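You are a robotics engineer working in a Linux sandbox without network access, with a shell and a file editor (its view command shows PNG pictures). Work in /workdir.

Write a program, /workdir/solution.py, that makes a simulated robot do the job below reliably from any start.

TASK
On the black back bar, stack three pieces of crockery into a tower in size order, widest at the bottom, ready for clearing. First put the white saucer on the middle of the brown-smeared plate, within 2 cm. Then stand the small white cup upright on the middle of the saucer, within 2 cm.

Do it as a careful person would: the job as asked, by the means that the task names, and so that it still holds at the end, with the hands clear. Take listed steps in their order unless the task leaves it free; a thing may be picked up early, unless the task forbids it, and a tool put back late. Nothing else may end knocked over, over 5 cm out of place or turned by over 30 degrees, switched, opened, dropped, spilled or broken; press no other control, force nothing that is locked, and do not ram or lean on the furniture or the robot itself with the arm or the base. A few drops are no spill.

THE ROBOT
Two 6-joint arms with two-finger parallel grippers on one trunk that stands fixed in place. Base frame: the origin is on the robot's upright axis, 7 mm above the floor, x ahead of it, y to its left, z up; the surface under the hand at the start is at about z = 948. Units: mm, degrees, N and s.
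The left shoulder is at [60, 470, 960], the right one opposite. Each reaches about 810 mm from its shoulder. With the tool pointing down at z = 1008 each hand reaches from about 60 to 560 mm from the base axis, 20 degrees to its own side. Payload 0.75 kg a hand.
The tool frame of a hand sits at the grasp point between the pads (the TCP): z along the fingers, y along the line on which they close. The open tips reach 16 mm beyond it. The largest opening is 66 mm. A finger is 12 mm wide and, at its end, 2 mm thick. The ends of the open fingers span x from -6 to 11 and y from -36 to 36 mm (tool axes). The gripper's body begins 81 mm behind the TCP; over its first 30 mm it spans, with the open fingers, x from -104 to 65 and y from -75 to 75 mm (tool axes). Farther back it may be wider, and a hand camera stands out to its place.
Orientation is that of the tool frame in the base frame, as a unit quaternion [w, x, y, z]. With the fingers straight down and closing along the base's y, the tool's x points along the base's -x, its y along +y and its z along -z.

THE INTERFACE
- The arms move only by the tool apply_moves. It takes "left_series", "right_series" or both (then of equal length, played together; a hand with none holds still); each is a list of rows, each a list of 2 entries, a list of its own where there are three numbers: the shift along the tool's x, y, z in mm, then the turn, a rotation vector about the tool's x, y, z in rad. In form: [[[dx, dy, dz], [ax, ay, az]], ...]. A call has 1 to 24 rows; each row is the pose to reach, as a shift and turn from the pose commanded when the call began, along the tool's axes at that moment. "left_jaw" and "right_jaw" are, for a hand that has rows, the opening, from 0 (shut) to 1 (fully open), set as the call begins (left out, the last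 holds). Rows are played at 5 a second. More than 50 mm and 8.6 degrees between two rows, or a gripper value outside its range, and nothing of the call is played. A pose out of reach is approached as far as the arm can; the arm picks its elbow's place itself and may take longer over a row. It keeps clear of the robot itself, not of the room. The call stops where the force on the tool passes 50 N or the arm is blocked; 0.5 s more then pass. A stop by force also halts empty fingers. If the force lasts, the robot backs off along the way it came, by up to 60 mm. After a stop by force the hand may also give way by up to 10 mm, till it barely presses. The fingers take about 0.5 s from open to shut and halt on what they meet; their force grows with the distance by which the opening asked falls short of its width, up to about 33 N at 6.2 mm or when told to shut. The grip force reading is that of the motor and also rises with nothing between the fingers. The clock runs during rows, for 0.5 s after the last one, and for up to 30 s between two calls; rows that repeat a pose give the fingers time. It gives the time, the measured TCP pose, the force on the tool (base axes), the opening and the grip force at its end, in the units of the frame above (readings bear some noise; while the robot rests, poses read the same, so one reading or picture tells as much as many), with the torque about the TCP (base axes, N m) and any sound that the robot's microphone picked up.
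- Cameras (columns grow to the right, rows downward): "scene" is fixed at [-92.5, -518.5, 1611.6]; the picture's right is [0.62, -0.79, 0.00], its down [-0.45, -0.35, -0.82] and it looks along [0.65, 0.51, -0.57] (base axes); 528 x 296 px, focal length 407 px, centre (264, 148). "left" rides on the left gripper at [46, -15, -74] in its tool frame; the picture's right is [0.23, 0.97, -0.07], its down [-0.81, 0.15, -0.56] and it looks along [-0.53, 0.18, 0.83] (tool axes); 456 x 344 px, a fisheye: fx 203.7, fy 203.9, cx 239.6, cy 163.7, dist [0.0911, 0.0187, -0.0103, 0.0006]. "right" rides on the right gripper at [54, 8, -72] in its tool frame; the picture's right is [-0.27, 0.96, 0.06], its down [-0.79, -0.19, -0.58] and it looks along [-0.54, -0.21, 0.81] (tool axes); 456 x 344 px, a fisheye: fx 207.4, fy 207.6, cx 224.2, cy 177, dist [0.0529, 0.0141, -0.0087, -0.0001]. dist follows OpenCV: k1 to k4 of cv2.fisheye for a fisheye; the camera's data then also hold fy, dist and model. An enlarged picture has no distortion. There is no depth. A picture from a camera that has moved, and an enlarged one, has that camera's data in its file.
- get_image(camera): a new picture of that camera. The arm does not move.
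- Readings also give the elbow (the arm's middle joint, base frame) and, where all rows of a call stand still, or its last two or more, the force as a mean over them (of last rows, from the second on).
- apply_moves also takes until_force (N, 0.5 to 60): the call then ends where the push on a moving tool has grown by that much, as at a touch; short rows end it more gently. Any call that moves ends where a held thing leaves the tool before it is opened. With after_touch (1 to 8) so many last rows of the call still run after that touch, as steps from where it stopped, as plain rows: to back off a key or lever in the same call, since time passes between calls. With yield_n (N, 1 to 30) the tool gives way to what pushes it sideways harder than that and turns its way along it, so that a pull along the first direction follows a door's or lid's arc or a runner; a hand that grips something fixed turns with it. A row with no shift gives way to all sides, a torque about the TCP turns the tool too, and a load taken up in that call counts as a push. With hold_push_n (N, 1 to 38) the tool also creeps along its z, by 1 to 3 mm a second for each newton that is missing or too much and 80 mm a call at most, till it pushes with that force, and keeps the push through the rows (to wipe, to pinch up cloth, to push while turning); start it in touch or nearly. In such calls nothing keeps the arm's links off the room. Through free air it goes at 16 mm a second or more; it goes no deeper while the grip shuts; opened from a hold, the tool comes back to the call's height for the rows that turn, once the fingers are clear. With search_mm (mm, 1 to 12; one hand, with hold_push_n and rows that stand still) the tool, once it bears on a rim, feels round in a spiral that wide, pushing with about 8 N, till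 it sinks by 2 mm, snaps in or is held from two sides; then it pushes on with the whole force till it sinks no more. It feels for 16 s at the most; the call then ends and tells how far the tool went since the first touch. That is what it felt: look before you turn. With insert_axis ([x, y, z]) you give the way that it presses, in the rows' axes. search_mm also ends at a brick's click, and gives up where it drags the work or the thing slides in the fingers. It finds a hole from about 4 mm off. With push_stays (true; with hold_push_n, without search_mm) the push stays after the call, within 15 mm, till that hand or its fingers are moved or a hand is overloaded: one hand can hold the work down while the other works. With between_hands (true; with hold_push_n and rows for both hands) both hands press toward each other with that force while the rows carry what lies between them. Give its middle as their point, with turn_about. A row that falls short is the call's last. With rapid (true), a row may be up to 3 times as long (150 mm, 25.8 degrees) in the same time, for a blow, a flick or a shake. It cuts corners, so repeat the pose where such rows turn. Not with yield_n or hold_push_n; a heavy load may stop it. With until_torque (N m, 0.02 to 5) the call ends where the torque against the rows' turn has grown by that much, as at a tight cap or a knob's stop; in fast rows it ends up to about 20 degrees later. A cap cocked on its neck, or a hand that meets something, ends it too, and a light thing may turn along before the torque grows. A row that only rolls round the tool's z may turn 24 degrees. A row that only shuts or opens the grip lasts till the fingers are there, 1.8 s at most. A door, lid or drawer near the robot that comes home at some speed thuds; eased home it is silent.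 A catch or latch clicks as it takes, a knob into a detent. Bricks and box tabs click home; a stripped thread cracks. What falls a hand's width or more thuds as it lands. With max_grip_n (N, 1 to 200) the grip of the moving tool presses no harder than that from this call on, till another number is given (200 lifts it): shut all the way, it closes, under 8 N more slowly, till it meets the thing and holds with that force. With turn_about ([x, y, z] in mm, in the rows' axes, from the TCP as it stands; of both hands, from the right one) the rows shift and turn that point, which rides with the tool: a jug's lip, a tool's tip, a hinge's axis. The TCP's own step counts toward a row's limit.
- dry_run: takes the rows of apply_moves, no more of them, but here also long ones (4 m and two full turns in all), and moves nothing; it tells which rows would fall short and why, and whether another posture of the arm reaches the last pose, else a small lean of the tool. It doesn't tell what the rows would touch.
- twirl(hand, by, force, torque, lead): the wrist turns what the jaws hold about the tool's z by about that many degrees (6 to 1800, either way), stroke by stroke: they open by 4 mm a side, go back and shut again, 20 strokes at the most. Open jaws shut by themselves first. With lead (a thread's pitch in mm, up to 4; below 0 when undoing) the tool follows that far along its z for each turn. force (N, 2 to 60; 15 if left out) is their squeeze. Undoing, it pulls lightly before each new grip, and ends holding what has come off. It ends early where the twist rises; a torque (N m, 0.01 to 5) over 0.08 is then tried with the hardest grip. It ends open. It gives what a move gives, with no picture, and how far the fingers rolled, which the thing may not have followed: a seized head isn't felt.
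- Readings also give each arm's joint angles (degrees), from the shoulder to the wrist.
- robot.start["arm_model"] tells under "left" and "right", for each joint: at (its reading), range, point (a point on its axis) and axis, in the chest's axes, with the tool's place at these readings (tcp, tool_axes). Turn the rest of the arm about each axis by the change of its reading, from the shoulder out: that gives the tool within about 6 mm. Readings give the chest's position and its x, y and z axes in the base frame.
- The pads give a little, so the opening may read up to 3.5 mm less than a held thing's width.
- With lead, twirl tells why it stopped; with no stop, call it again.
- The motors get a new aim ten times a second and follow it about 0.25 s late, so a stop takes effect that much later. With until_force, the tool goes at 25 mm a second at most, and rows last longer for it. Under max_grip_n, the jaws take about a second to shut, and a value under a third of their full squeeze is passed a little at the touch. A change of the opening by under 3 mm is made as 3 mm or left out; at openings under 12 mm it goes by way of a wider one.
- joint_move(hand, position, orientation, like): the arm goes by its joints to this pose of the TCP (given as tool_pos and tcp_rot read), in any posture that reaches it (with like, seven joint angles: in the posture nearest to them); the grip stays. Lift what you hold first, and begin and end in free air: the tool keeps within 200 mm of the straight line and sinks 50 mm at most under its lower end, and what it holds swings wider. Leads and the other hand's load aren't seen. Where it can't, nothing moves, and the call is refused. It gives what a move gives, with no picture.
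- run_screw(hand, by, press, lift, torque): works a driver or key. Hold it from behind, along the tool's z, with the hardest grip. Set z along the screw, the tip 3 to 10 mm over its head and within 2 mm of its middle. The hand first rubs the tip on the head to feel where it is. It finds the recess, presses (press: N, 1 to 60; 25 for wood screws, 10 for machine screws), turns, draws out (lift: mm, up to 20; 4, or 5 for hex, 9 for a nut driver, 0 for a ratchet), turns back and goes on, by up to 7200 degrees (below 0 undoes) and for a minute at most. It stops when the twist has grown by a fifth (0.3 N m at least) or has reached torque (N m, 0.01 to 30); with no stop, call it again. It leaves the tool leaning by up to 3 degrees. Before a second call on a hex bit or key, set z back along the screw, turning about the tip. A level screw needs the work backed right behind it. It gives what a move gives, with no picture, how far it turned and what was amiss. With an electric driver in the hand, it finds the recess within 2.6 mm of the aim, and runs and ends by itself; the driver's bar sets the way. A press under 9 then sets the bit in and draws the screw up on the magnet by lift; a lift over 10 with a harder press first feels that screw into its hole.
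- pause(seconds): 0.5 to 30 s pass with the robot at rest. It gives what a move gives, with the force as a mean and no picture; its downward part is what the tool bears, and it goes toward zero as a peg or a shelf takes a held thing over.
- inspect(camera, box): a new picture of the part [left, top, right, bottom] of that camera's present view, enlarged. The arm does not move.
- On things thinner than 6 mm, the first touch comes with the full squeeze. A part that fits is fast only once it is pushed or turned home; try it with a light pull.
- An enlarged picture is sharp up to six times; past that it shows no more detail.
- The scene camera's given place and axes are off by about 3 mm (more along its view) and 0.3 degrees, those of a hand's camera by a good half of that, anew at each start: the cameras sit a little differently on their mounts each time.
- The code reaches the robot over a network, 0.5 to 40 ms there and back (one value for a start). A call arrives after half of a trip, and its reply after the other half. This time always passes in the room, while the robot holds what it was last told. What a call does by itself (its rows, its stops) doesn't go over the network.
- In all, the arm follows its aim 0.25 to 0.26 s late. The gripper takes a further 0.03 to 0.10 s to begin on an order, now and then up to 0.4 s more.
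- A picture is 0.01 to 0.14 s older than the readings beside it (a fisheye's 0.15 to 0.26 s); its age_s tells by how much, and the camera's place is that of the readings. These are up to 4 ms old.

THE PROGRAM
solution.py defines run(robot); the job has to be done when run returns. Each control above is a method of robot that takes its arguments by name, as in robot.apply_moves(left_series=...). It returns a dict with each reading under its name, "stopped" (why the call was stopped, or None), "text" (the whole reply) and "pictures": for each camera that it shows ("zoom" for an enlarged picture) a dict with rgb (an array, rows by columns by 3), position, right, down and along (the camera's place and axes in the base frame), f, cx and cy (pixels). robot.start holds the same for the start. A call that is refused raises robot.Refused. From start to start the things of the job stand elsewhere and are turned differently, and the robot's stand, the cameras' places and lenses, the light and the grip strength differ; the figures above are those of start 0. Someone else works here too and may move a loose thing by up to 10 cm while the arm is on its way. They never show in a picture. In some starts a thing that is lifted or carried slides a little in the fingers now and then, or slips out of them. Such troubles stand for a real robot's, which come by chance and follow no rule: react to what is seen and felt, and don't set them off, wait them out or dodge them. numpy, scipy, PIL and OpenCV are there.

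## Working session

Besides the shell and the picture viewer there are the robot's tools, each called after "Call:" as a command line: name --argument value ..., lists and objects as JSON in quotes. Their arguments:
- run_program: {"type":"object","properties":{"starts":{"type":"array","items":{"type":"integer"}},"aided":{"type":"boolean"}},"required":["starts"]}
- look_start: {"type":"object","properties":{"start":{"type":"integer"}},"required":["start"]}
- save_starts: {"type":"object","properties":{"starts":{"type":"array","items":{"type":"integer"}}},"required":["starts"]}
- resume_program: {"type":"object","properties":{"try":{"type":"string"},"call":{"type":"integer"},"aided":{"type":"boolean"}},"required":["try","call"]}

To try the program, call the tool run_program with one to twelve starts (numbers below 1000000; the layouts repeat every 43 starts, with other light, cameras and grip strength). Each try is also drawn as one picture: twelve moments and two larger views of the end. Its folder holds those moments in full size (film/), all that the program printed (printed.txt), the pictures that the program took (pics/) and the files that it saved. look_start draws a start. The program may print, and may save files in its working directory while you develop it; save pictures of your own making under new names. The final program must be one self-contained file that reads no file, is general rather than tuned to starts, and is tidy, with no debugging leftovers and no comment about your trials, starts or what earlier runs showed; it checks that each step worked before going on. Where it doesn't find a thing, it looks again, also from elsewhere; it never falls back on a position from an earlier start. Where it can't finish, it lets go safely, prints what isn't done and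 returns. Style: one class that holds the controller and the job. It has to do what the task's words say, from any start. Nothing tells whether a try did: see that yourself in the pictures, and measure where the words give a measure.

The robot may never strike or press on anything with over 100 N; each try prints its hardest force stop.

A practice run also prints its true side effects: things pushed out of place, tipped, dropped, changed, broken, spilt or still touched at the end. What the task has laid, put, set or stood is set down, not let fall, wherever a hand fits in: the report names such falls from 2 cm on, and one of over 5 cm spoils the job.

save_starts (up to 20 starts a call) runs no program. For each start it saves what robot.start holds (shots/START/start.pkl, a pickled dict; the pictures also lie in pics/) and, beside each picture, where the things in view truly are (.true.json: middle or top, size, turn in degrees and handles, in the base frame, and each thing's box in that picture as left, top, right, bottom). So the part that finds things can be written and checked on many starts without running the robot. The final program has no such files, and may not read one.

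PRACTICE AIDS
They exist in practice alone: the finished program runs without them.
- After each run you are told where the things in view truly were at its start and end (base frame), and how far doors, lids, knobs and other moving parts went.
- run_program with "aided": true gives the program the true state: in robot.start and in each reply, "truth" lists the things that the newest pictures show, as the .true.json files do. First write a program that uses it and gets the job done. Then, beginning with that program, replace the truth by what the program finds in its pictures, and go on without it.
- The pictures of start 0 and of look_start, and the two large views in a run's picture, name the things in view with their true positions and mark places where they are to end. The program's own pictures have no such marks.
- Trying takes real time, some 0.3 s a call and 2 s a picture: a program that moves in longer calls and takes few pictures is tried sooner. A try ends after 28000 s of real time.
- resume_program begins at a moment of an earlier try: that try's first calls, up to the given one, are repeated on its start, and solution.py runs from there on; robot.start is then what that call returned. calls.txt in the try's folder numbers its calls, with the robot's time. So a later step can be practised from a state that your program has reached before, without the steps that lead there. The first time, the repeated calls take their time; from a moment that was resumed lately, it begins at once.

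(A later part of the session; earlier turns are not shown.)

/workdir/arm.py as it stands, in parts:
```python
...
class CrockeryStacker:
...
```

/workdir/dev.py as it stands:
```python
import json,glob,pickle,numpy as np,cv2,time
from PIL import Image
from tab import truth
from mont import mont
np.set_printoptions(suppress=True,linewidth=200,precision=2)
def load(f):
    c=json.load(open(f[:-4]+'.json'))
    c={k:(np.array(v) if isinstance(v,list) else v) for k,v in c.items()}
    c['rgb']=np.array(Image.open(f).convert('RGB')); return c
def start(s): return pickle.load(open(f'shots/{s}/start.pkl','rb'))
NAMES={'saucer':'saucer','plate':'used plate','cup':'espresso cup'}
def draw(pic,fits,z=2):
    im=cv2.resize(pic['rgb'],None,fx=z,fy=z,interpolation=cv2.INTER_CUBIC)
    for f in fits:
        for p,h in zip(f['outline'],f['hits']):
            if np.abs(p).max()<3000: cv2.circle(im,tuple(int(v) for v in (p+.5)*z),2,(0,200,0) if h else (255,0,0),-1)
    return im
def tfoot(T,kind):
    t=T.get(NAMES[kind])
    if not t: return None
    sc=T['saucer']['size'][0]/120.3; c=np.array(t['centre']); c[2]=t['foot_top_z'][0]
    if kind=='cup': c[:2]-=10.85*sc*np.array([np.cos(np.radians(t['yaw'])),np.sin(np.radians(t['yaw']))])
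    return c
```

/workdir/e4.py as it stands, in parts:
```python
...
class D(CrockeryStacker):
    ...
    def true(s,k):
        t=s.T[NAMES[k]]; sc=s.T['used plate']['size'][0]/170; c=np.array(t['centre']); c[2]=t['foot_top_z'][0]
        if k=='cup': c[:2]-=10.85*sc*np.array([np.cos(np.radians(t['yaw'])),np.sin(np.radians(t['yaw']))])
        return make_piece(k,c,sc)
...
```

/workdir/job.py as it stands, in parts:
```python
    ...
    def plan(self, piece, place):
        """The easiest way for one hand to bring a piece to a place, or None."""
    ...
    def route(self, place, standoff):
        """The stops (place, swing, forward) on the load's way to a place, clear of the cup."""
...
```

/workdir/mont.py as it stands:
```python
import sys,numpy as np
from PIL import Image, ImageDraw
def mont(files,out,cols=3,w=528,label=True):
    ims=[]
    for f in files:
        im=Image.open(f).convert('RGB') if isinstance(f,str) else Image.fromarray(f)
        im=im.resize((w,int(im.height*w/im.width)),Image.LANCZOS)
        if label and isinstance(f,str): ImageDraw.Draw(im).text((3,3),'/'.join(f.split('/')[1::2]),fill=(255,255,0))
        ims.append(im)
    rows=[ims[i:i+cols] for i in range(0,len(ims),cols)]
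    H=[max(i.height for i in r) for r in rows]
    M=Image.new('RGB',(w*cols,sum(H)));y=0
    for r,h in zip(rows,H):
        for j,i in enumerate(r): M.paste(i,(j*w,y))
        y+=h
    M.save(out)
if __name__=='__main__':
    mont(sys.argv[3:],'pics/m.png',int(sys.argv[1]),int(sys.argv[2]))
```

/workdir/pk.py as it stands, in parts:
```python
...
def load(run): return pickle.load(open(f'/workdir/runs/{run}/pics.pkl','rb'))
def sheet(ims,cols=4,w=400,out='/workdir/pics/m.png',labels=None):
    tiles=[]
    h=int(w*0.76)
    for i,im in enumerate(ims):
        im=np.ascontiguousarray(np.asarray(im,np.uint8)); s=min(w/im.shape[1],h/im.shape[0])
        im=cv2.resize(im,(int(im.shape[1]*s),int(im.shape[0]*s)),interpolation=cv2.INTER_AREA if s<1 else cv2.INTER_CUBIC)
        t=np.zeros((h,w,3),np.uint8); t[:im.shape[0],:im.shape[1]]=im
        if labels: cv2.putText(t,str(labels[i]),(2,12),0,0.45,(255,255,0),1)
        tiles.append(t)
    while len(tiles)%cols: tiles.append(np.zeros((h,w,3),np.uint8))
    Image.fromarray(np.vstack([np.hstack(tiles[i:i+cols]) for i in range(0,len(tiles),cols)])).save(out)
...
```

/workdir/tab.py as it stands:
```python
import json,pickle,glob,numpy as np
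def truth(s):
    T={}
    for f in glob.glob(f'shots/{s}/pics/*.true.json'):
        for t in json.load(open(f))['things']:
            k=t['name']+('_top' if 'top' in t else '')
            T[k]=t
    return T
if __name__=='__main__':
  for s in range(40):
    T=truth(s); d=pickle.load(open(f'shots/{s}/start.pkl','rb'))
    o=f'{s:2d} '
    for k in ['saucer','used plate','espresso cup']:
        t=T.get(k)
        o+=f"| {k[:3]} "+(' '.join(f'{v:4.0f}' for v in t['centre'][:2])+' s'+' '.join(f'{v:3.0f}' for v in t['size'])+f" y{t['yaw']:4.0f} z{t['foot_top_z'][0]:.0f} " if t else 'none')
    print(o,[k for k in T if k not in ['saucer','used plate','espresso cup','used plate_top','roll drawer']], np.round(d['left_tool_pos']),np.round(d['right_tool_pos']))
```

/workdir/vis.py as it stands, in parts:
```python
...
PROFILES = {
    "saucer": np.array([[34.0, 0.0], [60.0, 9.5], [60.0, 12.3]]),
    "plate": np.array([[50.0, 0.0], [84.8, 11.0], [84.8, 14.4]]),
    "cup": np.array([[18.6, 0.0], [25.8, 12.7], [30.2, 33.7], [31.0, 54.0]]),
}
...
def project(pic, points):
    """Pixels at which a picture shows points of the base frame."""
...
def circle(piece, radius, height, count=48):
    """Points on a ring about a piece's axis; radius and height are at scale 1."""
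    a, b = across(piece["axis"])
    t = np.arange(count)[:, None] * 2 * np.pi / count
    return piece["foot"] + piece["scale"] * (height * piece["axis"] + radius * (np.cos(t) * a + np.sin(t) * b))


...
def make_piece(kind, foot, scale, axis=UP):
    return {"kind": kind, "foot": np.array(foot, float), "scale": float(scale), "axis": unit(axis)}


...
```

```bash
cd /workdir && sed -n 1,420p job.py
```

```text
    def go(self, hand, pose, step, free=True, **options):
        """Move to a pose, in free air again until it is reached; a stop is a setback."""
        for _ in range(3):
            if not self.move(hand, pose, step, free=free, **options):
                raise Setback(f"the {hand} hand was stopped")
            if not free or np.linalg.norm(self.tool(hand)[0] - self.target[hand][:3]) < 4.5:
                return

    def touch_down(self, hand, pose_for, highest, lowest):
        """Lower the hand in small steps till it is held up; gives the height of the touch."""
        lags = []
        for height in np.arange(highest, lowest - 0.1, -2.0):
            self.go(hand, pose_for(height), 4, free=False)
            lags.append(self.tool(hand)[0][2] - self.target[hand][2])
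            if len(lags) > 2 and lags[-1] > max(min(lags) + 2.4, 1.8) and np.diff(lags[-3:]).min() > 0.4:
                break
        return height + lags[-1]

    def parking(self, hand, choice):
        """A pose over the robot's own stand; choice 0 hides the least of the bar from the scene camera."""
        level = self.level or BAR_HEIGHT
        spots = [piece["foot"] for piece in self.where.values()]
        if len(spots) < 3:
            spots = [[x, y, level] for x in range(350, 751, 100) for y in range(-400, 501, 100)]
        sight = unit(np.array(spots, float) - self.eye)
        options = []
        for bearing in (0, 30, 60, 90):
            pose = self.pose_round(hand, bearing, 210, max(level + 190, 1130), 0)
            chain = self.posture(hand, pose[:3], self.axes(hand, pose))[1][1:] + [pose[:3]]
            arm = np.vstack([np.linspace(a, b, 8) for a, b in zip(chain, chain[1:])]
                            + [pose[:3] + HAND_OUTLINE @ self.axes(hand, pose).T]) - self.eye
            gap = np.linalg.norm(np.cross(sight[:, None], arm), axis=2).min(1)
            options.append((np.clip(130 - gap, 0, 80).mean() + 0.002 * bearing, pose))
        return sorted(options, key=lambda option: option[0])[choice][1]

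    def pose_round(self, hand, bearing, radius, height, tilt):
        """A pose so many degrees round the shoulder, from straight ahead toward the robot's middle."""
        angle = np.radians(-bearing if hand == "left" else bearing)
        return np.r_[self.shoulder[hand][:2] + radius * np.array([np.cos(angle), np.sin(angle)]), height, tilt, 0, 0]

    def park(self, hand, choice=0):
        pose, here = self.parking(hand, choice), self.target[hand].copy()
        if self.level is not None and here[2] < self.level + 90:
            here[:3] -= 25 * self.axes(hand, here)[:, 2]
            self.move(hand, here, 6)
            self.move(hand, np.r_[here[:2], self.level + 130, here[3:]], 15)
        if np.abs(pose - here).max() > 30:
            self.skew[hand] = np.eye(3)
            self.move(hand, pose, 35, opening=FULL_OPENING, arc=True)

    # ---- seeing

    def picture(self, camera, box=None):
        """A new picture or an enlarged part of one; a hand's is set right like its reading, its fingers marked."""
        if box is None:
            pic = dict(self.robot.get_image(camera=camera)["pictures"][camera], camera=camera)
        else:
            pic = dict(self.robot.inspect(camera=camera, box=box)["pictures"]["zoom"], camera=camera)
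        if camera == "scene":
            return pic
        position, axes = self.tool(camera)
        error = axes @ self.reading(camera)[1].T
        pic.update({name: error @ pic[name] for name in ("right", "down", "along")},
                   position=position + error @ (pic["position"] - position))
        finger = FINGER + [0, self.now[camera + "_grip_width"] / 2, 0]
        return hide(pic, [position + finger * [1, side, 1] @ axes.T for side in (1, -1)])

    def enlarged(self, pic, piece):
        """A close picture of a piece, with room for a cup's handle or for the tower on a plate."""
        radius, height = {"cup": (54, 35), "saucer": (64, 12), "plate": (50, 70)}[piece["kind"]]
        at = project(pic, np.vstack([surface(piece), circle(piece, radius, height)]))
        margin, size = 0.06 * np.ptp(at, axis=0).max() + 4, np.array(np.shape(pic["rgb"])[1::-1])
        corner = np.clip(at.min(0) - margin, 0, size - 24)
        return self.picture(pic["camera"], [int(v) for v in (*corner, *np.clip(at.max(0) + margin, corner + 24, size))])

    def guess_level(self, pic):
        """First estimate of the bar's height and the crockery's scale, from how large a dish looks."""
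        eye, slack = pic["position"][2], (12, 0.1, 0.1 if pic["camera"] == "scene" else 4, 0.05)

        def implied_scale(dish):
            ratio = dish["scale"] / (eye - dish["foot"][2])
            return ratio * (eye - FLOOR) / (1 + ratio * BAR_HEIGHT)

        def merit(dish):
            partners = [other["support"] for other in dishes
                        if other["kind"] != dish["kind"] and abs(implied_scale(other) - implied_scale(dish)) < 0.02]
            return 2 * dish["support"] + max(partners, default=0) + 0.1 * (dish["kind"] == "plate")

        dishes = [piece for scale in (0.88, 0.94, 1.0, 1.06) for kind in ("plate", "saucer")
                  for piece in search(pic, kind, BAR_HEIGHT * scale + FLOOR, scale, [550, 0], 750, slack, 3)
                  if abs(piece["scale"] - scale) < 0.09 and looks_right(pic, piece)]
        for dish in sorted(dishes, key=merit, reverse=True)[:5]:
            zoom = self.enlarged(pic, dish)
            dish = fit_outline(zoom, dish, slack, 10)
            if dish["support"] > 0.65 and looks_right(zoom, dish) and (smear(zoom, dish) > 0.05) == (dish["kind"] == "plate"):
                self.scale = implied_scale(dish)
                self.level = BAR_HEIGHT * self.scale + FLOOR
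                self.gauged = pic["camera"] != "scene"
                return

    def gauge_level(self, hand, pic, dish):
        """Measure height and scale: the scene camera and a hand's camera see one dish from two heights."""
        position = self.tool(hand)[0]
        height = position[2] + (pic["position"] - position) @ dish["axis"]
        drop = (pic["position"] - dish["foot"]) @ dish["axis"] / dish["scale"]
        ratio = self.scale / (self.eye[2] - self.level)
        scale = ratio * (self.eye[2] - height) / (1 - ratio * drop)
        self.scale = scale + np.clip(0.5 * (self.scale - scale), -0.015, 0.015)
        level = self.eye[2] - self.scale / ratio
        for piece in self.where.values():
            piece["foot"] = self.eye + (piece["foot"] - self.eye) * (self.eye[2] - level) / (self.eye[2] - self.level)
            piece["scale"] = self.scale
        self.level, self.gauged = level, True

    def spot(self, pic, kind):
        """Find a piece that stands on the bar and confirm it enlarged; None if it does not show."""
        slack = SCENE_SLACK if pic["camera"] == "scene" else HAND_SLACK
        for piece in search(pic, kind, self.level, self.scale, [550, 0], 750, slack, 12)[:4]:
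            if 150 < piece["foot"][0] < 950:
                zoom = self.enlarged(pic, piece)
                piece = fit_outline(zoom, dict(piece, scale=self.scale), slack, 8)
                if piece["support"] > 0.55 and looks_right(zoom, piece):
                    return dict(piece, picture=zoom)
        return None

    def spot_tower(self, plate):
        """The pieces that stand on the plate."""
        zoom, tower = plate["picture"], {}
        saucer = find_rim(zoom, "saucer", plate, 39)
        cup = find_rim(zoom, "cup", saucer, 55)
        clear = hide(zoom, [surface(cup)]) if cup["support"] > 0.5 else zoom
        saucer = fit_outline(clear, saucer, (4, 1, 1.5, 1e-4), 4)
        if saucer["support"] - 2 * smear(clear, saucer) > 0.55:
            tower["saucer"] = saucer
        cup = find_rim(zoom, "cup", tower.get("saucer", plate), 55)
        if cup["support"] > 0.5:
            tower["cup"] = cup
        return tower

    def spot_leaning(self, pic, plate):
        """A saucer that lies across the plate's rim, if one does."""
        saucer = find_rim(pic, "saucer", plate, 150)
        if saucer["support"] > 0.45:
            zoom = self.enlarged(pic, saucer)
            saucer = fit_outline(zoom, saucer, (8, 1, 5, 1e-4), 10)
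            if saucer["support"] > 0.6 and looks_right(zoom, saucer):
                return {"saucer": saucer}
        return {}

    def viewpoints(self):
        """The cameras to look through, one after the other, with the arms placed for each."""
        for choice in range(4):
            for hand in HANDS:
                self.park(hand, choice)
            yield "scene"
        for hand in HANDS:
            self.park(hand)
        for hand in HANDS:
            for bearing in (0, 25, 50):
                self.move(hand, self.pose_round(hand, bearing, 440, (self.level or BAR_HEIGHT) + 200, 55), 35, arc=True)
                yield hand
            self.park(hand)

    def survey(self):
        """Find the three pieces and see how far the tower has got."""
        found, tower = {}, {}
        for camera in self.viewpoints():
            pic = self.picture(camera)
            if self.level is None:
                self.guess_level(pic)
            if self.level is None:
                continue
            plate = self.spot(pic, "plate")
            stacked = self.spot_tower(plate) if plate else {}
            if plate:
                found.setdefault("plate", plate)
            for kind in sorted({"saucer", "cup"} - {*found, *stacked}):
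                piece = self.spot(pic, kind)
                if piece and (kind == "cup" or not plate or apart(piece, plate) > 140 * self.scale):
                    found[kind] = piece
                elif plate and kind == "saucer":
                    stacked.update(self.spot_leaning(pic, plate))
            for kind, piece in stacked.items():
                tower[kind] = piece["foot"] - plate["foot"]
                found[kind] = dict(piece, foot=found["plate"]["foot"] + tower[kind], axis=piece["axis"] - plate["axis"] + UP)
            if len(found) == 3:
                break
        if "cup" in found and "cup" not in tower:
            self.handle = handle_bearing(found["cup"]["picture"], found["cup"])
        self.stood += [piece["foot"] for piece in found.values()]
        self.tower = tower
        self.where = {kind: make_piece(kind, piece["foot"], self.scale, piece["axis"] if kind in tower else UP)
                      for kind, piece in found.items()}

    def track(self, hand, piece, slack=HAND_SLACK, reach=18.0, least=0.5):
        """Find a piece again with a hand's camera; as it stands level, it also shows how the hand is turned."""
        kind = piece["kind"]
        if kind in self.tower:
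            plate = make_piece("plate", piece["foot"] - self.tower[kind], self.scale)
            return dict(piece, foot=self.track(hand, plate, slack, reach, 0.35)["foot"] + self.tower[kind])
        pic = self.picture(hand)
        if self.load:
            pic = hide(pic, [surface(self.in_room(hand, self.load["hold"]))])
        seen = fit_outline(pic, dict(piece, scale=self.scale), slack, reach)
        if seen["support"] < least + 0.2:
            for rival in search(pic, kind, piece["foot"][2], self.scale, piece["foot"], 140, slack):
                if rival["support"] > seen["support"] + 0.1 and rival["strain"] < 3.5 and looks_right(pic, rival):
                    seen = rival
        if seen["support"] < least:
            raise Setback(f"the {kind} is not where it was")
        if kind == "saucer" and not self.gauged and seen["support"] > 0.7:
            self.gauge_level(hand, pic, seen)
        if kind == "cup" and self.handle is None:
            self.handle = handle_bearing(pic, seen)
        position, axes = self.tool(hand)
        hinges = np.array([axes[:, 2], unit(np.cross(UP, axes[:, 2]))])
        error = np.linalg.solve(np.cross(hinges, seen["axis"]).T[:2], -seen["axis"][:2]) @ hinges
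        self.skew[hand] = self.skew[hand] @ turn(error @ axes)
        return make_piece(kind, moved(seen, 0, error, position)["foot"], self.scale)

    def look_closely(self, hand, piece):
        """Find a piece a last time from just before it, where other things may show behind it."""
        side = unit(np.cross(UP, self.tool(hand)[1][:, 2]))
        seen = best_fit(self.picture(hand), [moved(piece, side * shift) for shift in (0, -4, 4, -8, 8, -12, 12)], CLOSE_SLACK)
        if seen["support"] < 0.42:
            raise Setback(f"the {piece['kind']} is not where it was")
        return seen if piece["kind"] in self.tower else dict(seen, axis=UP)

    # ---- poses of the job

    def pose_at(self, hand, piece, forward, height, tool_point, tool_up, swing):
        """The pose that lays a tool point forward of and above a piece's foot, along the tool's heading."""
        pose = np.r_[piece["foot"], 90.0, 0.0, swing]
        for _ in range(4):
            heading = self.axes(hand, pose)[:, 2] * [1, 1, 0]
            heading = unit(heading - UP * (heading @ piece["axis"]) / piece["axis"][2])
            pose = self.aim(hand, piece["foot"] + forward * heading + height * piece["axis"], piece["axis"],
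                            np.array(tool_point, float), tool_up, swing)
        return pose

    def heading(self, hand, pose):
        x, y, _ = self.axes(hand, pose)[:, 2]
        return np.degrees(np.arctan2(y, x))

    @staticmethod
    def tool_up(hand, kind, tilt):
        """Where 'up' lies in tool axes: a cup is held by its sides, a saucer from above and below."""
        side = [-1, 0] if kind == "cup" else [0, -1 if hand == "left" else 1]
        return np.r_[np.sin(np.radians(tilt)) * np.array(side), -np.cos(np.radians(tilt))]

    def scoop_pose(self, hand, saucer, under, height, swing, tilt=SCOOP_TILT, opening=SCOOP_OPENING):
        """The lower fingertip so far under a saucer's rim, and so high above its foot."""
        tip = [0, 0, TIP] - self.tool_up(hand, "saucer", 90) * (opening / 2 + 2)
        forward = under - PROFILES["saucer"][-1, 0] * self.scale
        return self.pose_at(hand, saucer, forward, height, tip, self.tool_up(hand, "saucer", tilt), swing)

    def level_pose(self, hand, piece, forward, height, tilt, swing, back=1.0):
        """The fingers side by side, pointing at a place forward of and above a piece's foot from so far back."""
        return self.pose_at(hand, piece, forward, height, [0, 0, back], self.tool_up(hand, "cup", tilt), swing)

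    def headroom(self, tilt):
        """How high the TCP has to be, with the fingers side by side, for the camera to clear the bar."""
        return 15 - (HAND_OUTLINE @ self.tool_up(None, "cup", tilt)).min()

    def usual_hold(self, hand, kind, tilt):
        """How a piece comes to lie in the fingers, in tool axes."""
        if kind == "cup":
            up = self.tool_up(hand, kind, tilt)
            return make_piece(kind, [0, 0, 1] - up * CUP_GRIP * self.scale, self.scale, up)
        up, inward = self.tool_up(hand, kind, 76.5), self.tool_up(hand, kind, 166.5)
        return make_piece(kind, [0, 0, 4] + (60 * inward - 11 * up) * self.scale, self.scale, up)

    def carry_pose(self, load, place, gap, swing, forward=0.0, tilt=CARRY_TILT):
        """The pose that holds a load over a place, its lowest point so far above the place's foot."""
        hand, hold = load["hand"], load["hold"]
        up = self.tool_up(hand, "saucer", tilt) if hold["kind"] == "saucer" else hold["axis"]
        sag = -((surface(hold) - hold["foot"]) @ up).min()
        return self.pose_at(hand, place, forward, gap + sag, hold["foot"], up, swing)

    def in_room(self, hand, hold):
        position, axes = self.tool(hand)
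        return make_piece(hold["kind"], position + axes @ hold["foot"], self.scale, axes @ hold["axis"])

    def in_tool(self, hand, piece):
        position, axes = self.tool(hand)
        return make_piece(piece["kind"], (piece["foot"] - position) @ axes, self.scale, piece["axis"] @ axes)

    # ---- planning

    def effort(self, hand, poses, pieces):
        """How awkward a few poses are: infinite where out of reach or in the way of a piece."""
        gap = min(self.clearance(hand, pose, pieces) for pose in poses)
        if gap < 3 or not all(self.feasible(hand, pose) for pose in poses):
            return np.inf
        spans, radii = zip(*[self.stretch(hand, pose) for pose in poses])
        return (0.4 * abs(poses[0][5]) + max(0, max(spans) - 560) + 0.5 * max(0, 200 - min(radii))
                + 2 * max(0, 15 - gap))

    def bystanders(self, kind, place=None):
        """The other pieces, without those at a place."""
        return [other for name, other in self.where.items() if name != kind and not (place and apart(other, place) < 40)]

    def handle_effort(self, hand, pose):
        """The cup's handle has to point away from the hand, or in between its fingers."""
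        off = 0.0 if self.handle is None else abs(wrap(self.handle - self.heading(hand, pose)))
        return np.inf if 54 < off < 155 else 2 * np.clip(off - 38, 0, 16)

    def take_effort(self, load, piece, swing):
        hand, tilt, kind = load["hand"], load["tilt"], piece["kind"]
        if kind == "saucer":
            poses, extra = [self.scoop_pose(hand, piece, *stage, swing) for stage in ((14, 0), (-22, 5))], 0.0
        else:
            poses = [self.level_pose(hand, piece, *stage, tilt, swing) for stage in ((0, max(30, self.headroom(tilt))), (-52, 42))]
            extra = self.handle_effort(hand, poses[0]) + abs(tilt - 52) + 5 * max(0, tilt - 60)
        return self.effort(hand, poses, self.bystanders(kind)) + extra + 12 * self.failures.count((kind, hand, swing))

    def put_effort(self, load, place, swing):
        hand, kind = load["hand"], load["hold"]["kind"]
        poses = [self.carry_pose(load, place, CARRY_GAP[kind], swing, forward) for forward in (0, -STANDOFF[kind])]
        if kind == "saucer":
            poses.append(self.scoop_pose(hand, place, 5, 16, swing, 48))
        return self.effort(hand, poses, self.bystanders(kind, place))

    def plan(self, piece, place):
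        """The easiest way for one hand to bring a piece to a place, or None."""
        options = []
        for hand in HANDS:
            if max(np.linalg.norm(end["foot"] - self.shoulder[hand]) for end in (piece, place)) > self.links.sum() + 60:
                continue
            for tilt in (50.0, 55.0, 60.0, 66.0, 72.0) if piece["kind"] == "cup" else (CARRY_TILT,):
                load = {"hand": hand, "tilt": tilt, "hold": self.usual_hold(hand, piece["kind"], tilt)}
                takes = {swing: self.take_effort(load, piece, swing) for swing in SWINGS}
                puts = {swing: self.put_effort(load, place, swing) for swing in SWINGS}
                options += [dict(load, swing=first, effort=takes[first] + puts[second])
                            for first in SWINGS for second in SWINGS if np.sign(first) == np.sign(second)]
        return min([option for option in options if option["effort"] < np.inf],
                   key=lambda option: option["effort"], default=None)

    def free_spot(self, piece):
        """A bare place among those where the crockery stood, from which a piece can go on to the plate."""
        pic, plate, kind = self.picture("scene"), self.where["plate"], piece["kind"]
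        radius = PROFILES[kind][-1, 0]
        bright = channel(pic, "bright")
        bare = np.nanmedian(sample(bright, project(pic, circle(plate, 110, 0)))) + 50
        low, high = np.min(self.stood, 0), np.max(self.stood, 0)
        spots = [make_piece(kind, [x, y, self.level], self.scale)
                 for x in np.arange(low[0], high[0] + 1, 35) for y in np.arange(low[1], high[1] + 1, 35)]
        for spot in sorted(spots, key=lambda spot: abs(spot["foot"][1]) + 0.5 * spot["foot"][0]):
            roomy = all(apart(spot, other) > radius + PROFILES[other["kind"]][-1, 0] + 35 for other in self.bystanders(kind))
            shade = sample(bright, project(pic, [circle(spot, part * radius, 0) for part in (0.3, 0.7, 1.2)]))
            if roomy and (shade < bare).mean() > 0.9 and self.plan(piece, spot) and self.plan(spot, plate):
                return spot
        raise Setback(f"no hand can bring the {kind} to the plate")

    def route(self, place, standoff):
        """The stops (place, swing, forward) on the load's way to a place, clear of the cup."""
        load = self.load
        hand, start, kind = load["hand"], load["over"], load["hold"]["kind"]
        effort, swing = min((self.put_effort(load, place, swing) + 0.1 * abs(swing - load["swing"]), swing)
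                            for swing in SWINGS if np.sign(swing) == np.sign(load["swing"]))
        swing = swing if effort < np.inf else load["swing"]
        first, last = (complex(*(end["foot"] - self.shoulder[hand])[:2]) for end in (start, place))
        parts = np.linspace(0, 1, int(abs(last - first) / 50) + 2)[1:]
        tall = [other for other in self.bystanders(kind) if other["kind"] == "cup"]
        options = []
        for bulge in (0, -50, 50, -100, 100, -150):
            points = first * (last / first) ** parts
            points *= 1 + bulge * np.sin(np.pi * parts) / abs(points)
            stops = [(dict(place, foot=np.r_[self.shoulder[hand][:2] + [point.real, point.imag], place["foot"][2]]),
                      load["swing"] + (swing - load["swing"]) * part, -standoff * part) for point, part in zip(points, parts)]
            poses = [self.carry_pose(load, stop[0], CARRY_GAP[kind], *stop[1:]) for stop in stops]
            gaps = [self.clearance(hand, pose, tall) if self.feasible(hand, pose) else 0.0 for pose in poses[:-1]]
            gaps += [apart(stop[0], cup) - 110 * self.scale for stop in stops[:-1] for cup in tall]
            options.append((min(gaps + [20.0]), stops))
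        return max(options, key=lambda option: option[0])[1]

    # ---- steps of the job

    def close_in(self, hand, piece, viewpoints, opening):
        """Come down to a piece through viewpoints, finding it again at each."""
        for number, pose_for in enumerate(viewpoints):
            self.go(hand, pose_for(piece), 12 if number else 30, opening=opening, arc=number == 0)
            if pose_for is viewpoints[-1]:
                return self.look_closely(hand, piece)
            expected, piece = piece, self.track(hand, piece, HAND_SLACK, 14 if number else 22)
            if apart(piece, expected) > (20 if number else 45):
                raise Setback(f"the {piece['kind']} has been moved")

    def holds(self):
        hand, kind = self.load["hand"], self.load["hold"]["kind"]
        return self.now[hand + "_grip_width"] > (35 * self.scale if kind == "cup" else 1.2)

    def slides(self, hand, hold):
        """The ways in which a piece may have slid in the fingers."""
        pads = np.array([0, 0, TIP / 2])
        if hold["kind"] == "cup":
            return [moved(hold, [0, 0, out] - hold["axis"] * down, np.radians([0, pivot, 0]), pads)
                    for out in (0, 8) for pivot in (0, 16, -16) for down in (0, 8, 16, 24)]
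        hold = self.usual_hold(hand, "saucer", CARRY_TILT)
        return [moved(hold, [0, 0, out], np.radians([sag * np.sign(hold["axis"][1]), swing, 0]), pads)
                for swing in (0, 14, -14) for out in (0, 7) for sag in (0, 5, 10, 15, 20)]

    def check_hold(self):
        """Make sure that the load is still in the fingers and see how it lies there; True if it has slid."""
        hand, hold = self.load["hand"], self.load["hold"]
        kind = hold["kind"]
        if not self.holds():
            raise Setback(f"the {kind} is not in the fingers")

        def in_fingers(piece):
            piece = self.in_tool(hand, piece)
            return np.linalg.norm(np.cross(piece["foot"] - [0, 0, TIP], piece["axis"])) < PROFILES[kind][-1, 0] * self.scale

        pic = self.picture(hand)
        seen = fit_outline(pic, self.in_room(hand, hold), STILL_SLACK, 1, True)
        if seen["support"] < 0.75:
            slid = best_fit(pic, [self.in_room(hand, guess) for guess in self.slides(hand, hold)], HELD_SLACK[kind], in_fingers)
            seen = slid if slid["support"] > seen["support"] + 0.25 else seen
        if seen["support"] > 0.6:
```

```bash
cd /workdir && sed -n '421,$p' job.py
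```

```text
            self.load["hold"] = self.in_tool(hand, seen)
        return np.linalg.norm(self.load["hold"]["foot"] - hold["foot"]) > 5

    def take_saucer(self, plan):
        """Slide the lower finger under the saucer's rim, pinch the rim and lift."""
        hand, swing = plan["hand"], plan["swing"]
        saucer = self.close_in(hand, self.where["saucer"], [
            lambda piece: self.scoop_pose(hand, piece, -22, 105, swing),
            lambda piece: self.scoop_pose(hand, piece, -20, 55, swing),
            lambda piece: self.scoop_pose(hand, piece, -16, 16, swing)], SCOOP_OPENING)
        lowest = -10.0
        if "saucer" in self.tower:
            rim = circle(saucer, PROFILES["saucer"][-1, 0], 0)
            rim = rim[np.argmin(np.linalg.norm(rim - self.tool(hand)[0], axis=1))] - saucer["foot"] + self.tower["saucer"]
            lowest = max(0.0, ground("plate", rim, self.scale) - rim[2]) + self.tip_error
        touch = self.touch_down(hand, lambda height: self.scoop_pose(hand, saucer, -9 - height / 2, height, swing), max(10, lowest + 8), lowest)
        if "saucer" not in self.tower:
            self.tip_error = touch
        # The pad would catch on the bar, so the tip skims just above it.
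        height = touch + 2.5
        for under in (-7, 0, 6, 12):
            self.go(hand, self.scoop_pose(hand, saucer, under, height, swing), 3, free=False)
            wanted = self.scoop_pose(hand, saucer, under, touch + 1.5, swing)
            height += 0.7 * np.clip(wanted[2] - self.tool(hand)[0][2], -2, 2)
        self.jaws(hand, 0, 5, max_grip_n=200)
        self.load = dict(plan)
        self.go(hand, self.carry_pose(self.load, saucer, 2, swing, 6, 58), 4, free=False)
        return saucer

    def take_cup(self, plan):
        """Pass the open fingers round the cup's narrower lower half, then grip its straight upper half."""
        hand, swing, tilt = plan["hand"], plan["swing"], plan["tilt"]
        cup = self.close_in(hand, self.where["cup"], [
            lambda piece: self.level_pose(hand, piece, 0, 30, tilt - 14, swing, 150),
            lambda piece: self.level_pose(hand, piece, 0, 30, tilt - 7, swing, 92),
            lambda piece: self.level_pose(hand, piece, -54, 50, tilt - 3, swing)], FULL_OPENING)
        for forward, height in ((-38, 35), (-10, 31), (0, CUP_GRIP)):
            pose = self.level_pose(hand, cup, forward, max(height * self.scale, self.headroom(tilt)), tilt, swing)
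            self.go(hand, pose, 4, free=forward < -30)
        self.jaws(hand, 0, 6, max_grip_n=25)
        hold = self.in_tool(hand, cup)
        hold["foot"][1] = 0.0
        handle = 0.0 if self.handle is None else self.handle - self.heading(hand, self.target[hand])
        self.load = dict(plan, hold=hold, handle=handle)
        return cup

    def hover(self, place, gap, forward=0.0, tilt=CARRY_TILT, step=16.0):
        """Bring the load over a place, and make up for it if it has slid in the fingers."""
        load = self.load
        for _ in range(3):
            self.go(load["hand"], self.carry_pose(load, place, gap, load["swing"], forward, tilt), step)
            load["over"] = place
            if not self.check_hold():
                return

    def carry(self, place, standoff=0.0):
        for stop, swing, forward in self.route(place, standoff):
            self.load["swing"] = swing
            self.hover(stop, CARRY_GAP[self.load["hold"]["kind"]], forward)

    def carry_to_plate(self, plate):
        """Carry the load to the plate, following it if it has been moved; gives the plate as last seen."""
        load = self.load
        for _ in range(3):
            self.carry(plate, STANDOFF[load["hold"]["kind"]])
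            expected, plate = plate, self.track(load["hand"], plate, CARRY_SLACK, 20)
            pose = self.carry_pose(load, plate, 20, load["swing"])
            if np.linalg.norm(self.drawn_in(load["hand"], pose) - pose) > 10:
                raise Setback("the plate is out of this hand's reach")
            if apart(plate, expected) < 15:
                break
        return plate

    def set_down_saucer(self, place, seat):
        """Lower the saucer till its far side rests, then stand the lower finger up so that the rim slides off it."""
        load = self.load
        hand, swing = load["hand"], load["swing"]
        self.hover(place, seat + 14, -2, 62, 6)
        self.touch_down(hand, lambda gap: self.carry_pose(load, place, gap, swing, -2, 62), seat + 7, seat - 1)
        place = dict(place, foot=place["foot"] - self.tool(hand)[1][:, 0] * load["hold"]["foot"][0])
        self.jaws(hand, SCOOP_OPENING, 4)
        self.load = None
        rest = seat + np.clip(self.tip_error, -2, 4)

        def tip_at(under, height, tilt):
            return self.scoop_pose(hand, place, under, height, swing, tilt, RELEASE_OPENING)

        tilt = next((tilt for tilt in range(28, 52, 4) if self.feasible(hand, tip_at(1, rest, tilt))), 52)
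        self.go(hand, self.scoop_pose(hand, place, 2, rest + 15, swing, max(tilt, 36)), 12, free=False)
        self.go(hand, tip_at(1, rest + 11, tilt), 12, free=False, opening=RELEASE_OPENING)
        rest = self.touch_down(hand, lambda height: tip_at(1, height, tilt), rest + 7, rest - 3)
        self.go(hand, tip_at(0, rest + 3, tilt), 3, free=False)
        self.go(hand, tip_at(-18, rest + 11, tilt), 4, free=False)

    def set_down_cup(self, place, seat):
        """Lower the cup till it stands, open the fingers and draw them back."""
        load = self.load
        hand, swing = load["hand"], load["swing"]
        self.hover(place, seat + 18, step=8)
        self.touch_down(hand, lambda gap: self.carry_pose(load, place, gap, swing), seat + 12, seat - 12)
        self.jaws(hand, FULL_OPENING)
        self.load = None
        position, axes = self.tool(hand)
        self.go(hand, np.r_[position + 8 * UP - 48 * unit(axes[:, 2] * [1, 1, 0]), self.target[hand][3:]], 4, free=False)

    def set_down(self, place, seat):
        if self.load["hold"]["kind"] == "saucer":
            self.set_down_saucer(place, seat)
        else:
            self.set_down_cup(place, seat)

    def bring(self, kind, aside=False):
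        """Put a piece on the tower, or on a free spot if it is in the way or has to change hands."""
        piece, place = self.where[kind], self.where["plate"]
        plan = None if aside else self.plan(piece, place)
        if plan is None:
            aside, place = True, self.free_spot(piece)
            plan = self.plan(piece, place)
        hand = plan["hand"]
        self.attempt = (kind, hand, plan["swing"])
        piece = self.take_saucer(plan) if kind == "saucer" else self.take_cup(plan)
        seat = self.tower.pop(kind, np.zeros(3))[2]
        origin = make_piece(kind, piece["foot"] - seat * UP, self.scale)
        self.load.update(origin=origin, over=origin, seat=seat)
        self.hover(origin, CARRY_GAP[kind], 6 * (kind == "saucer"), step=6)
        place = make_piece(place["kind"], [*place["foot"][:2], origin["foot"][2]], self.scale)
        if aside:
            self.carry(place)
            self.set_down(place, 0.0)
            return
        place = self.carry_to_plate(place)
        if kind == "cup":
            self.handle = self.load["handle"] + self.heading(hand, self.target[hand])
            place["foot"] += (self.tower["saucer"] + self.cup_balance()) * [1, 1, 0]
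            for forward in (-STANDOFF[kind] / 2, 0):
                self.hover(place, CARRY_GAP[kind], forward, step=10)
        self.set_down(place, SEAT[kind] * self.scale)

    def cup_balance(self):
        """Where the cup's body stands on the saucer, so that with its handle it is about in the middle."""
        return np.zeros(3) if self.handle is None else turn(UP * np.radians(self.handle)) @ [-4.0, 0, 0]

    def let_go(self):
        """After a setback, put a piece that is still held back where it stood, or else down where it is."""
        try:
            if self.load and self.holds():
                self.carry(self.load["origin"])
                self.set_down(self.load["origin"], self.load["seat"])
        except (Setback, self.robot.Refused):
            if self.load and self.holds():
                hand = self.load["hand"]
                drop = surface(self.in_room(hand, self.load["hold"]))[:, 2].min() - self.load["origin"]["foot"][2]
                self.move(hand, self.target[hand] - np.r_[UP * max(drop, 0), 0, 0, 0], 3, free=False, until_force=15)
                self.jaws(hand, FULL_OPENING if self.load["hold"]["kind"] == "cup" else SCOOP_OPENING)
        self.load = None

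    def undone(self):
        """What the last survey leaves to do, in order."""
        saucer, cup = self.tower.get("saucer"), self.tower.get("cup")
        steps = []
        if saucer is None or np.linalg.norm(saucer[:2]) > (14 if cup is None else 18):
            steps.append("saucer")
        if saucer is None or cup is None or np.linalg.norm((cup - saucer - self.cup_balance())[:2]) > 11:
            steps.append("cup")
        return steps

    def advance(self, kind):
        """Do the next thing that is needed to get a piece into its place."""
        unseen = [name for name in ("plate", kind) if name not in self.where]
        if unseen:
            raise Setback("cannot see the " + " and the ".join(unseen))
        if kind == "saucer" and "cup" in self.tower:
            self.bring("cup", aside=True)
        else:
            self.bring(kind)

    def run(self):
        for hand in HANDS:
            self.take_command(hand)
        idle_rounds = 0
        for rounds_left in range(ROUNDS, -1, -1):
            self.attempt = None
            try:
                self.survey()
                if not self.undone() or not rounds_left or idle_rounds == 2:
                    break
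                self.advance(self.undone()[0])
            except (Setback, self.robot.Refused) as setback:
                print(f"Looking again: {setback}.")
                self.failures.append(self.attempt)
                self.let_go()
            idle_rounds = 0 if self.attempt else idle_rounds + 1
        for kind in self.undone():
            print(f"Not done: the {kind} is not seen on the middle of the {'plate' if kind == 'saucer' else 'saucer'}.")


def run(robot):
    CrockeryStacker(robot).run()
```

```bash
cd /workdir && ls && ls shots/0 shots/0/pics && python3 - <<'E'
import json,glob
t=json.load(open(glob.glob('shots/0/pics/*scene*.true.json')[0]))
print(json.dumps(t)[:3000])
E
```

```text
arm.py
arm_v2.py
base.py
dbg.py
dev.py
e1.py
e2.py
e3.py
e4.py
e5.py
ed.py
job.py
job_old.py
job_v2.py
lg.sh
mont.py
mot.py
pics
pk.py
rep.py
runs
sh.py
shots
solution.py
start0
t1.py
t10.py
t11.py
t12.py
t13.py
t14.py
t15.py
t16.py
t17.py
t18.py
t2.py
t3.py
t4.py
t5.py
t6.py
t7.py
t8.py
t9.py
tab.py
vis.py
shots/0:
pics
start.pkl

shots/0/pics:
000_left.json
000_left.png
000_left.true.json
000_right.json
000_right.png
000_right.true.json
000_scene.json
000_scene.png
000_scene.true.json
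{"time_s": 0.0, "things": [{"name": "saucer", "centre": [447.0, 145.0, 955.0], "size": [123.0, 123.0, 13.0], "yaw": -34.0, "tilt": 0, "foot_top_z": [948.0, 961.0], "box": [165, 158, 213, 188]}, {"name": "used plate", "top": [470.0, -234.0, 956.0], "size": [64.0, 64.0], "yaw": -35.0}, {"name": "espresso cup", "centre": [696.0, -368.0, 976.0], "size": [86.0, 64.0, 55.0], "yaw": 10.0, "tilt": 0, "foot_top_z": [948.0, 1004.0], "box": [405, 183, 436, 216]}, {"name": "used plate", "centre": [470.0, -234.0, 956.0], "size": [174.0, 174.0, 15.0], "yaw": 145.0, "tilt": 0, "foot_top_z": [948.0, 963.0], "box": [295, 206, 360, 263]}, {"name": "roll drawer", "centre": [434.0, -49.0, 805.0], "handles": [[241.0, -67.0, 811.0]], "moves": "slides", "axis": [-1.0, -0.09, 0.0], "now": 67.3, "shut_open": [0.0, 374.0], "box": [48, 179, 275, 296]}]}
```

View /workdir/start0/pics/000_scene.png

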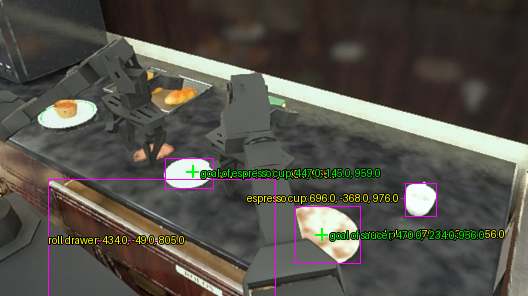

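```bash
cd /workdir && cat vis.py arm.py job.py dbg.py > solution.py && cat t4.py | head -60; cat rep.py; cat lg.sh; cat sh.py; ls runs | tail -20
```

```text
from dev import *
exec(open('vis.py').read()+open('arm.py').read()+open('job.py').read())
class R: pass
for s in range(40):
    T=truth(s); r=R(); r.start=start(s); c=CrockeryStacker(r)
    if s==18: T['used plate']=dict(centre=[489.,98,985],foot_top_z=[977,0])
    if 'used plate' not in T: continue
    c.scale=T['saucer']['size'][0]/120.3; c.level=T['saucer']['foot_top_z'][0]; c.handle=T['espresso cup']['yaw']
    c.where={k:make_piece(k,tfoot(T,k),c.scale) for k in NAMES}; t=time.time()
    P=[c.plan(c.where[k],c.where['plate']) for k in ('saucer','cup')]
    t1=time.time()
    for p,k in zip(P,('saucer','cup')):
        if p:
            c.load=dict(p,over=c.where[k]); st=c.route(c.where['plate'],STANDOFF[k]); p['put']=int(st[-1][1]); p['n']=len(st)
    print(s,*[p and (p['hand'][0],round(p['effort']),int(p['tilt']),p['swing'],p['put'],p['n']) for p in P],end='\n' if s%2 else ' | ')
print(t1-t,time.time()-t1)
import sys,glob,re,numpy as np
for f in sorted(glob.glob(f'runs/{sys.argv[1]}_start*/log.txt'),key=lambda f:int(re.findall(r'start(\d+)',f)[0])):
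    L=open(f).read().split('\n'); T={}; T0={}; mt={}
    for l in L:
        m=re.match(r'\d+ +TRUE (.*?) \[(.*)\] (\S+) (\S+)',l)
        if m:
            T[m[1]]=(np.array(eval(m[2])),float(m[3]),float(m[4])); T0.setdefault(m[1],T[m[1]]); mt[m[1]]=max(mt.get(m[1],0),float(m[3]))
    if len(T)<3: print(f,'?'); continue
    s,p,c=T['saucer'],T['used plate'],T['espresso cup']; y=np.radians(c[2]); b=c[0][:2]-10.5*np.array([np.cos(y),np.sin(y)]); n=np.linalg.norm
    print(f.split('/')[1],'saucer %4.1f cup body %4.1f mid %4.1f dz %d tilt %d | plate moved %d | max tilt s %d c %d'%(n((s[0]-p[0])[:2]),n(b-s[0][:2]),n((c[0]-s[0])[:2]),c[0][2]-s[0][2],c[1],n(p[0]-T0['used plate'][0]),mt['saucer'],mt['espresso cup']),(s[0]-p[0])[:2],(b-s[0][:2]).round(),[l.split(' ')[0]+l.split('again:')[-1][:45] for l in L if 'PRINT' in l])
#!/bin/bash
# lg.sh run from to [grep]
awk -v a=$2 -v b=$3 '$1>=a && $1<=b' runs/$1/log.txt | grep -E "${4:-.}" | sed -E 's/ q \[[^]]*\]//; s/\.0([],} ])/\1/g; s/\. / /g; s/\.\]/]/g; s/  +/ /g; s/\[ /[/g; s/espresso //; s/used //; s/\.0$//' | cut -c1-230
import pk,sys
ims=[];lab=[]
for a in sys.argv[3:]:
    run,ns=a.split(':'); ns=[int(n) for n in ns.split(',')]
    for p in pk.load(run.replace('_','_start')):
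        if p['n'] in ns: ims.append(p['pic']['rgb']); lab.append(f"{run} {p['n']}")
pk.sheet(ims,cols=int(sys.argv[1]),w=int(sys.argv[2]),labels=lab)
011_start14
011_start26
011_start31
011_start5
011_start6
011_start7
011_start8
011_start9
012_start10
012_start11
012_start12
012_start16
012_start17
012_start18
012_start19
012_start20
012_start26
012_start5
012_start6
012_start7
```

```bash
cd /workdir && cat > t19.py <<'E'
from dev import *
exec(open('vis.py').read()+open('arm.py').read()+open('job.py').read())
class R: pass
ims=[]
for s in range(40):
    T=truth(s); r=R(); r.start=start(s); c=CrockeryStacker(r)
    if s==18: T['used plate']=dict(centre=[489.,98,985],foot_top_z=[977,0])
    if 'used plate' not in T: continue
    c.scale=T['saucer']['size'][0]/120.3; c.level=T['saucer']['foot_top_z'][0]; c.handle=T['espresso cup']['yaw']
    c.where={k:make_piece(k,tfoot(T,k),c.scale) for k in NAMES}
    pic=r.start['pictures']['scene']
    X,Y=np.meshgrid(np.arange(900,200,-4.),np.arange(650,-550,-4.),indexing='ij')
    px=project(pic,np.stack([X,Y,0*X+c.level+8],-1)).astype(np.float32)
    im=cv2.remap(np.asarray(pic['rgb'],np.uint8),px[...,0],px[...,1],cv2.INTER_LINEAR)
    for k,col in (('saucer',(0,255,0)),('cup',(0,255,255))):
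        p=c.plan(c.where[k],c.where['plate'])
        c.load=dict(p,over=c.where[k]); st=c.route(c.where['plate'],0)
        for f in [c.where[k]['foot']]+[x[0]['foot'] for x in st]:
            cv2.circle(im,(int((650-f[1])/4),int((900-f[0])/4)),int(PROFILES[k][-1,0]*c.scale/4),col,1)
    cv2.putText(im,str(s),(3,14),0,0.5,(255,255,0),1)
    ims.append(im)
while len(ims)%5: ims.append(0*ims[0])
m=np.vstack([np.hstack(ims[i:i+5]) for i in range(0,len(ims),5)])
cv2.imwrite('pics/m.png',m[...,::-1]); print(m.shape)
E
python3 t19.py
```

```text
(1400, 1500, 3)
```

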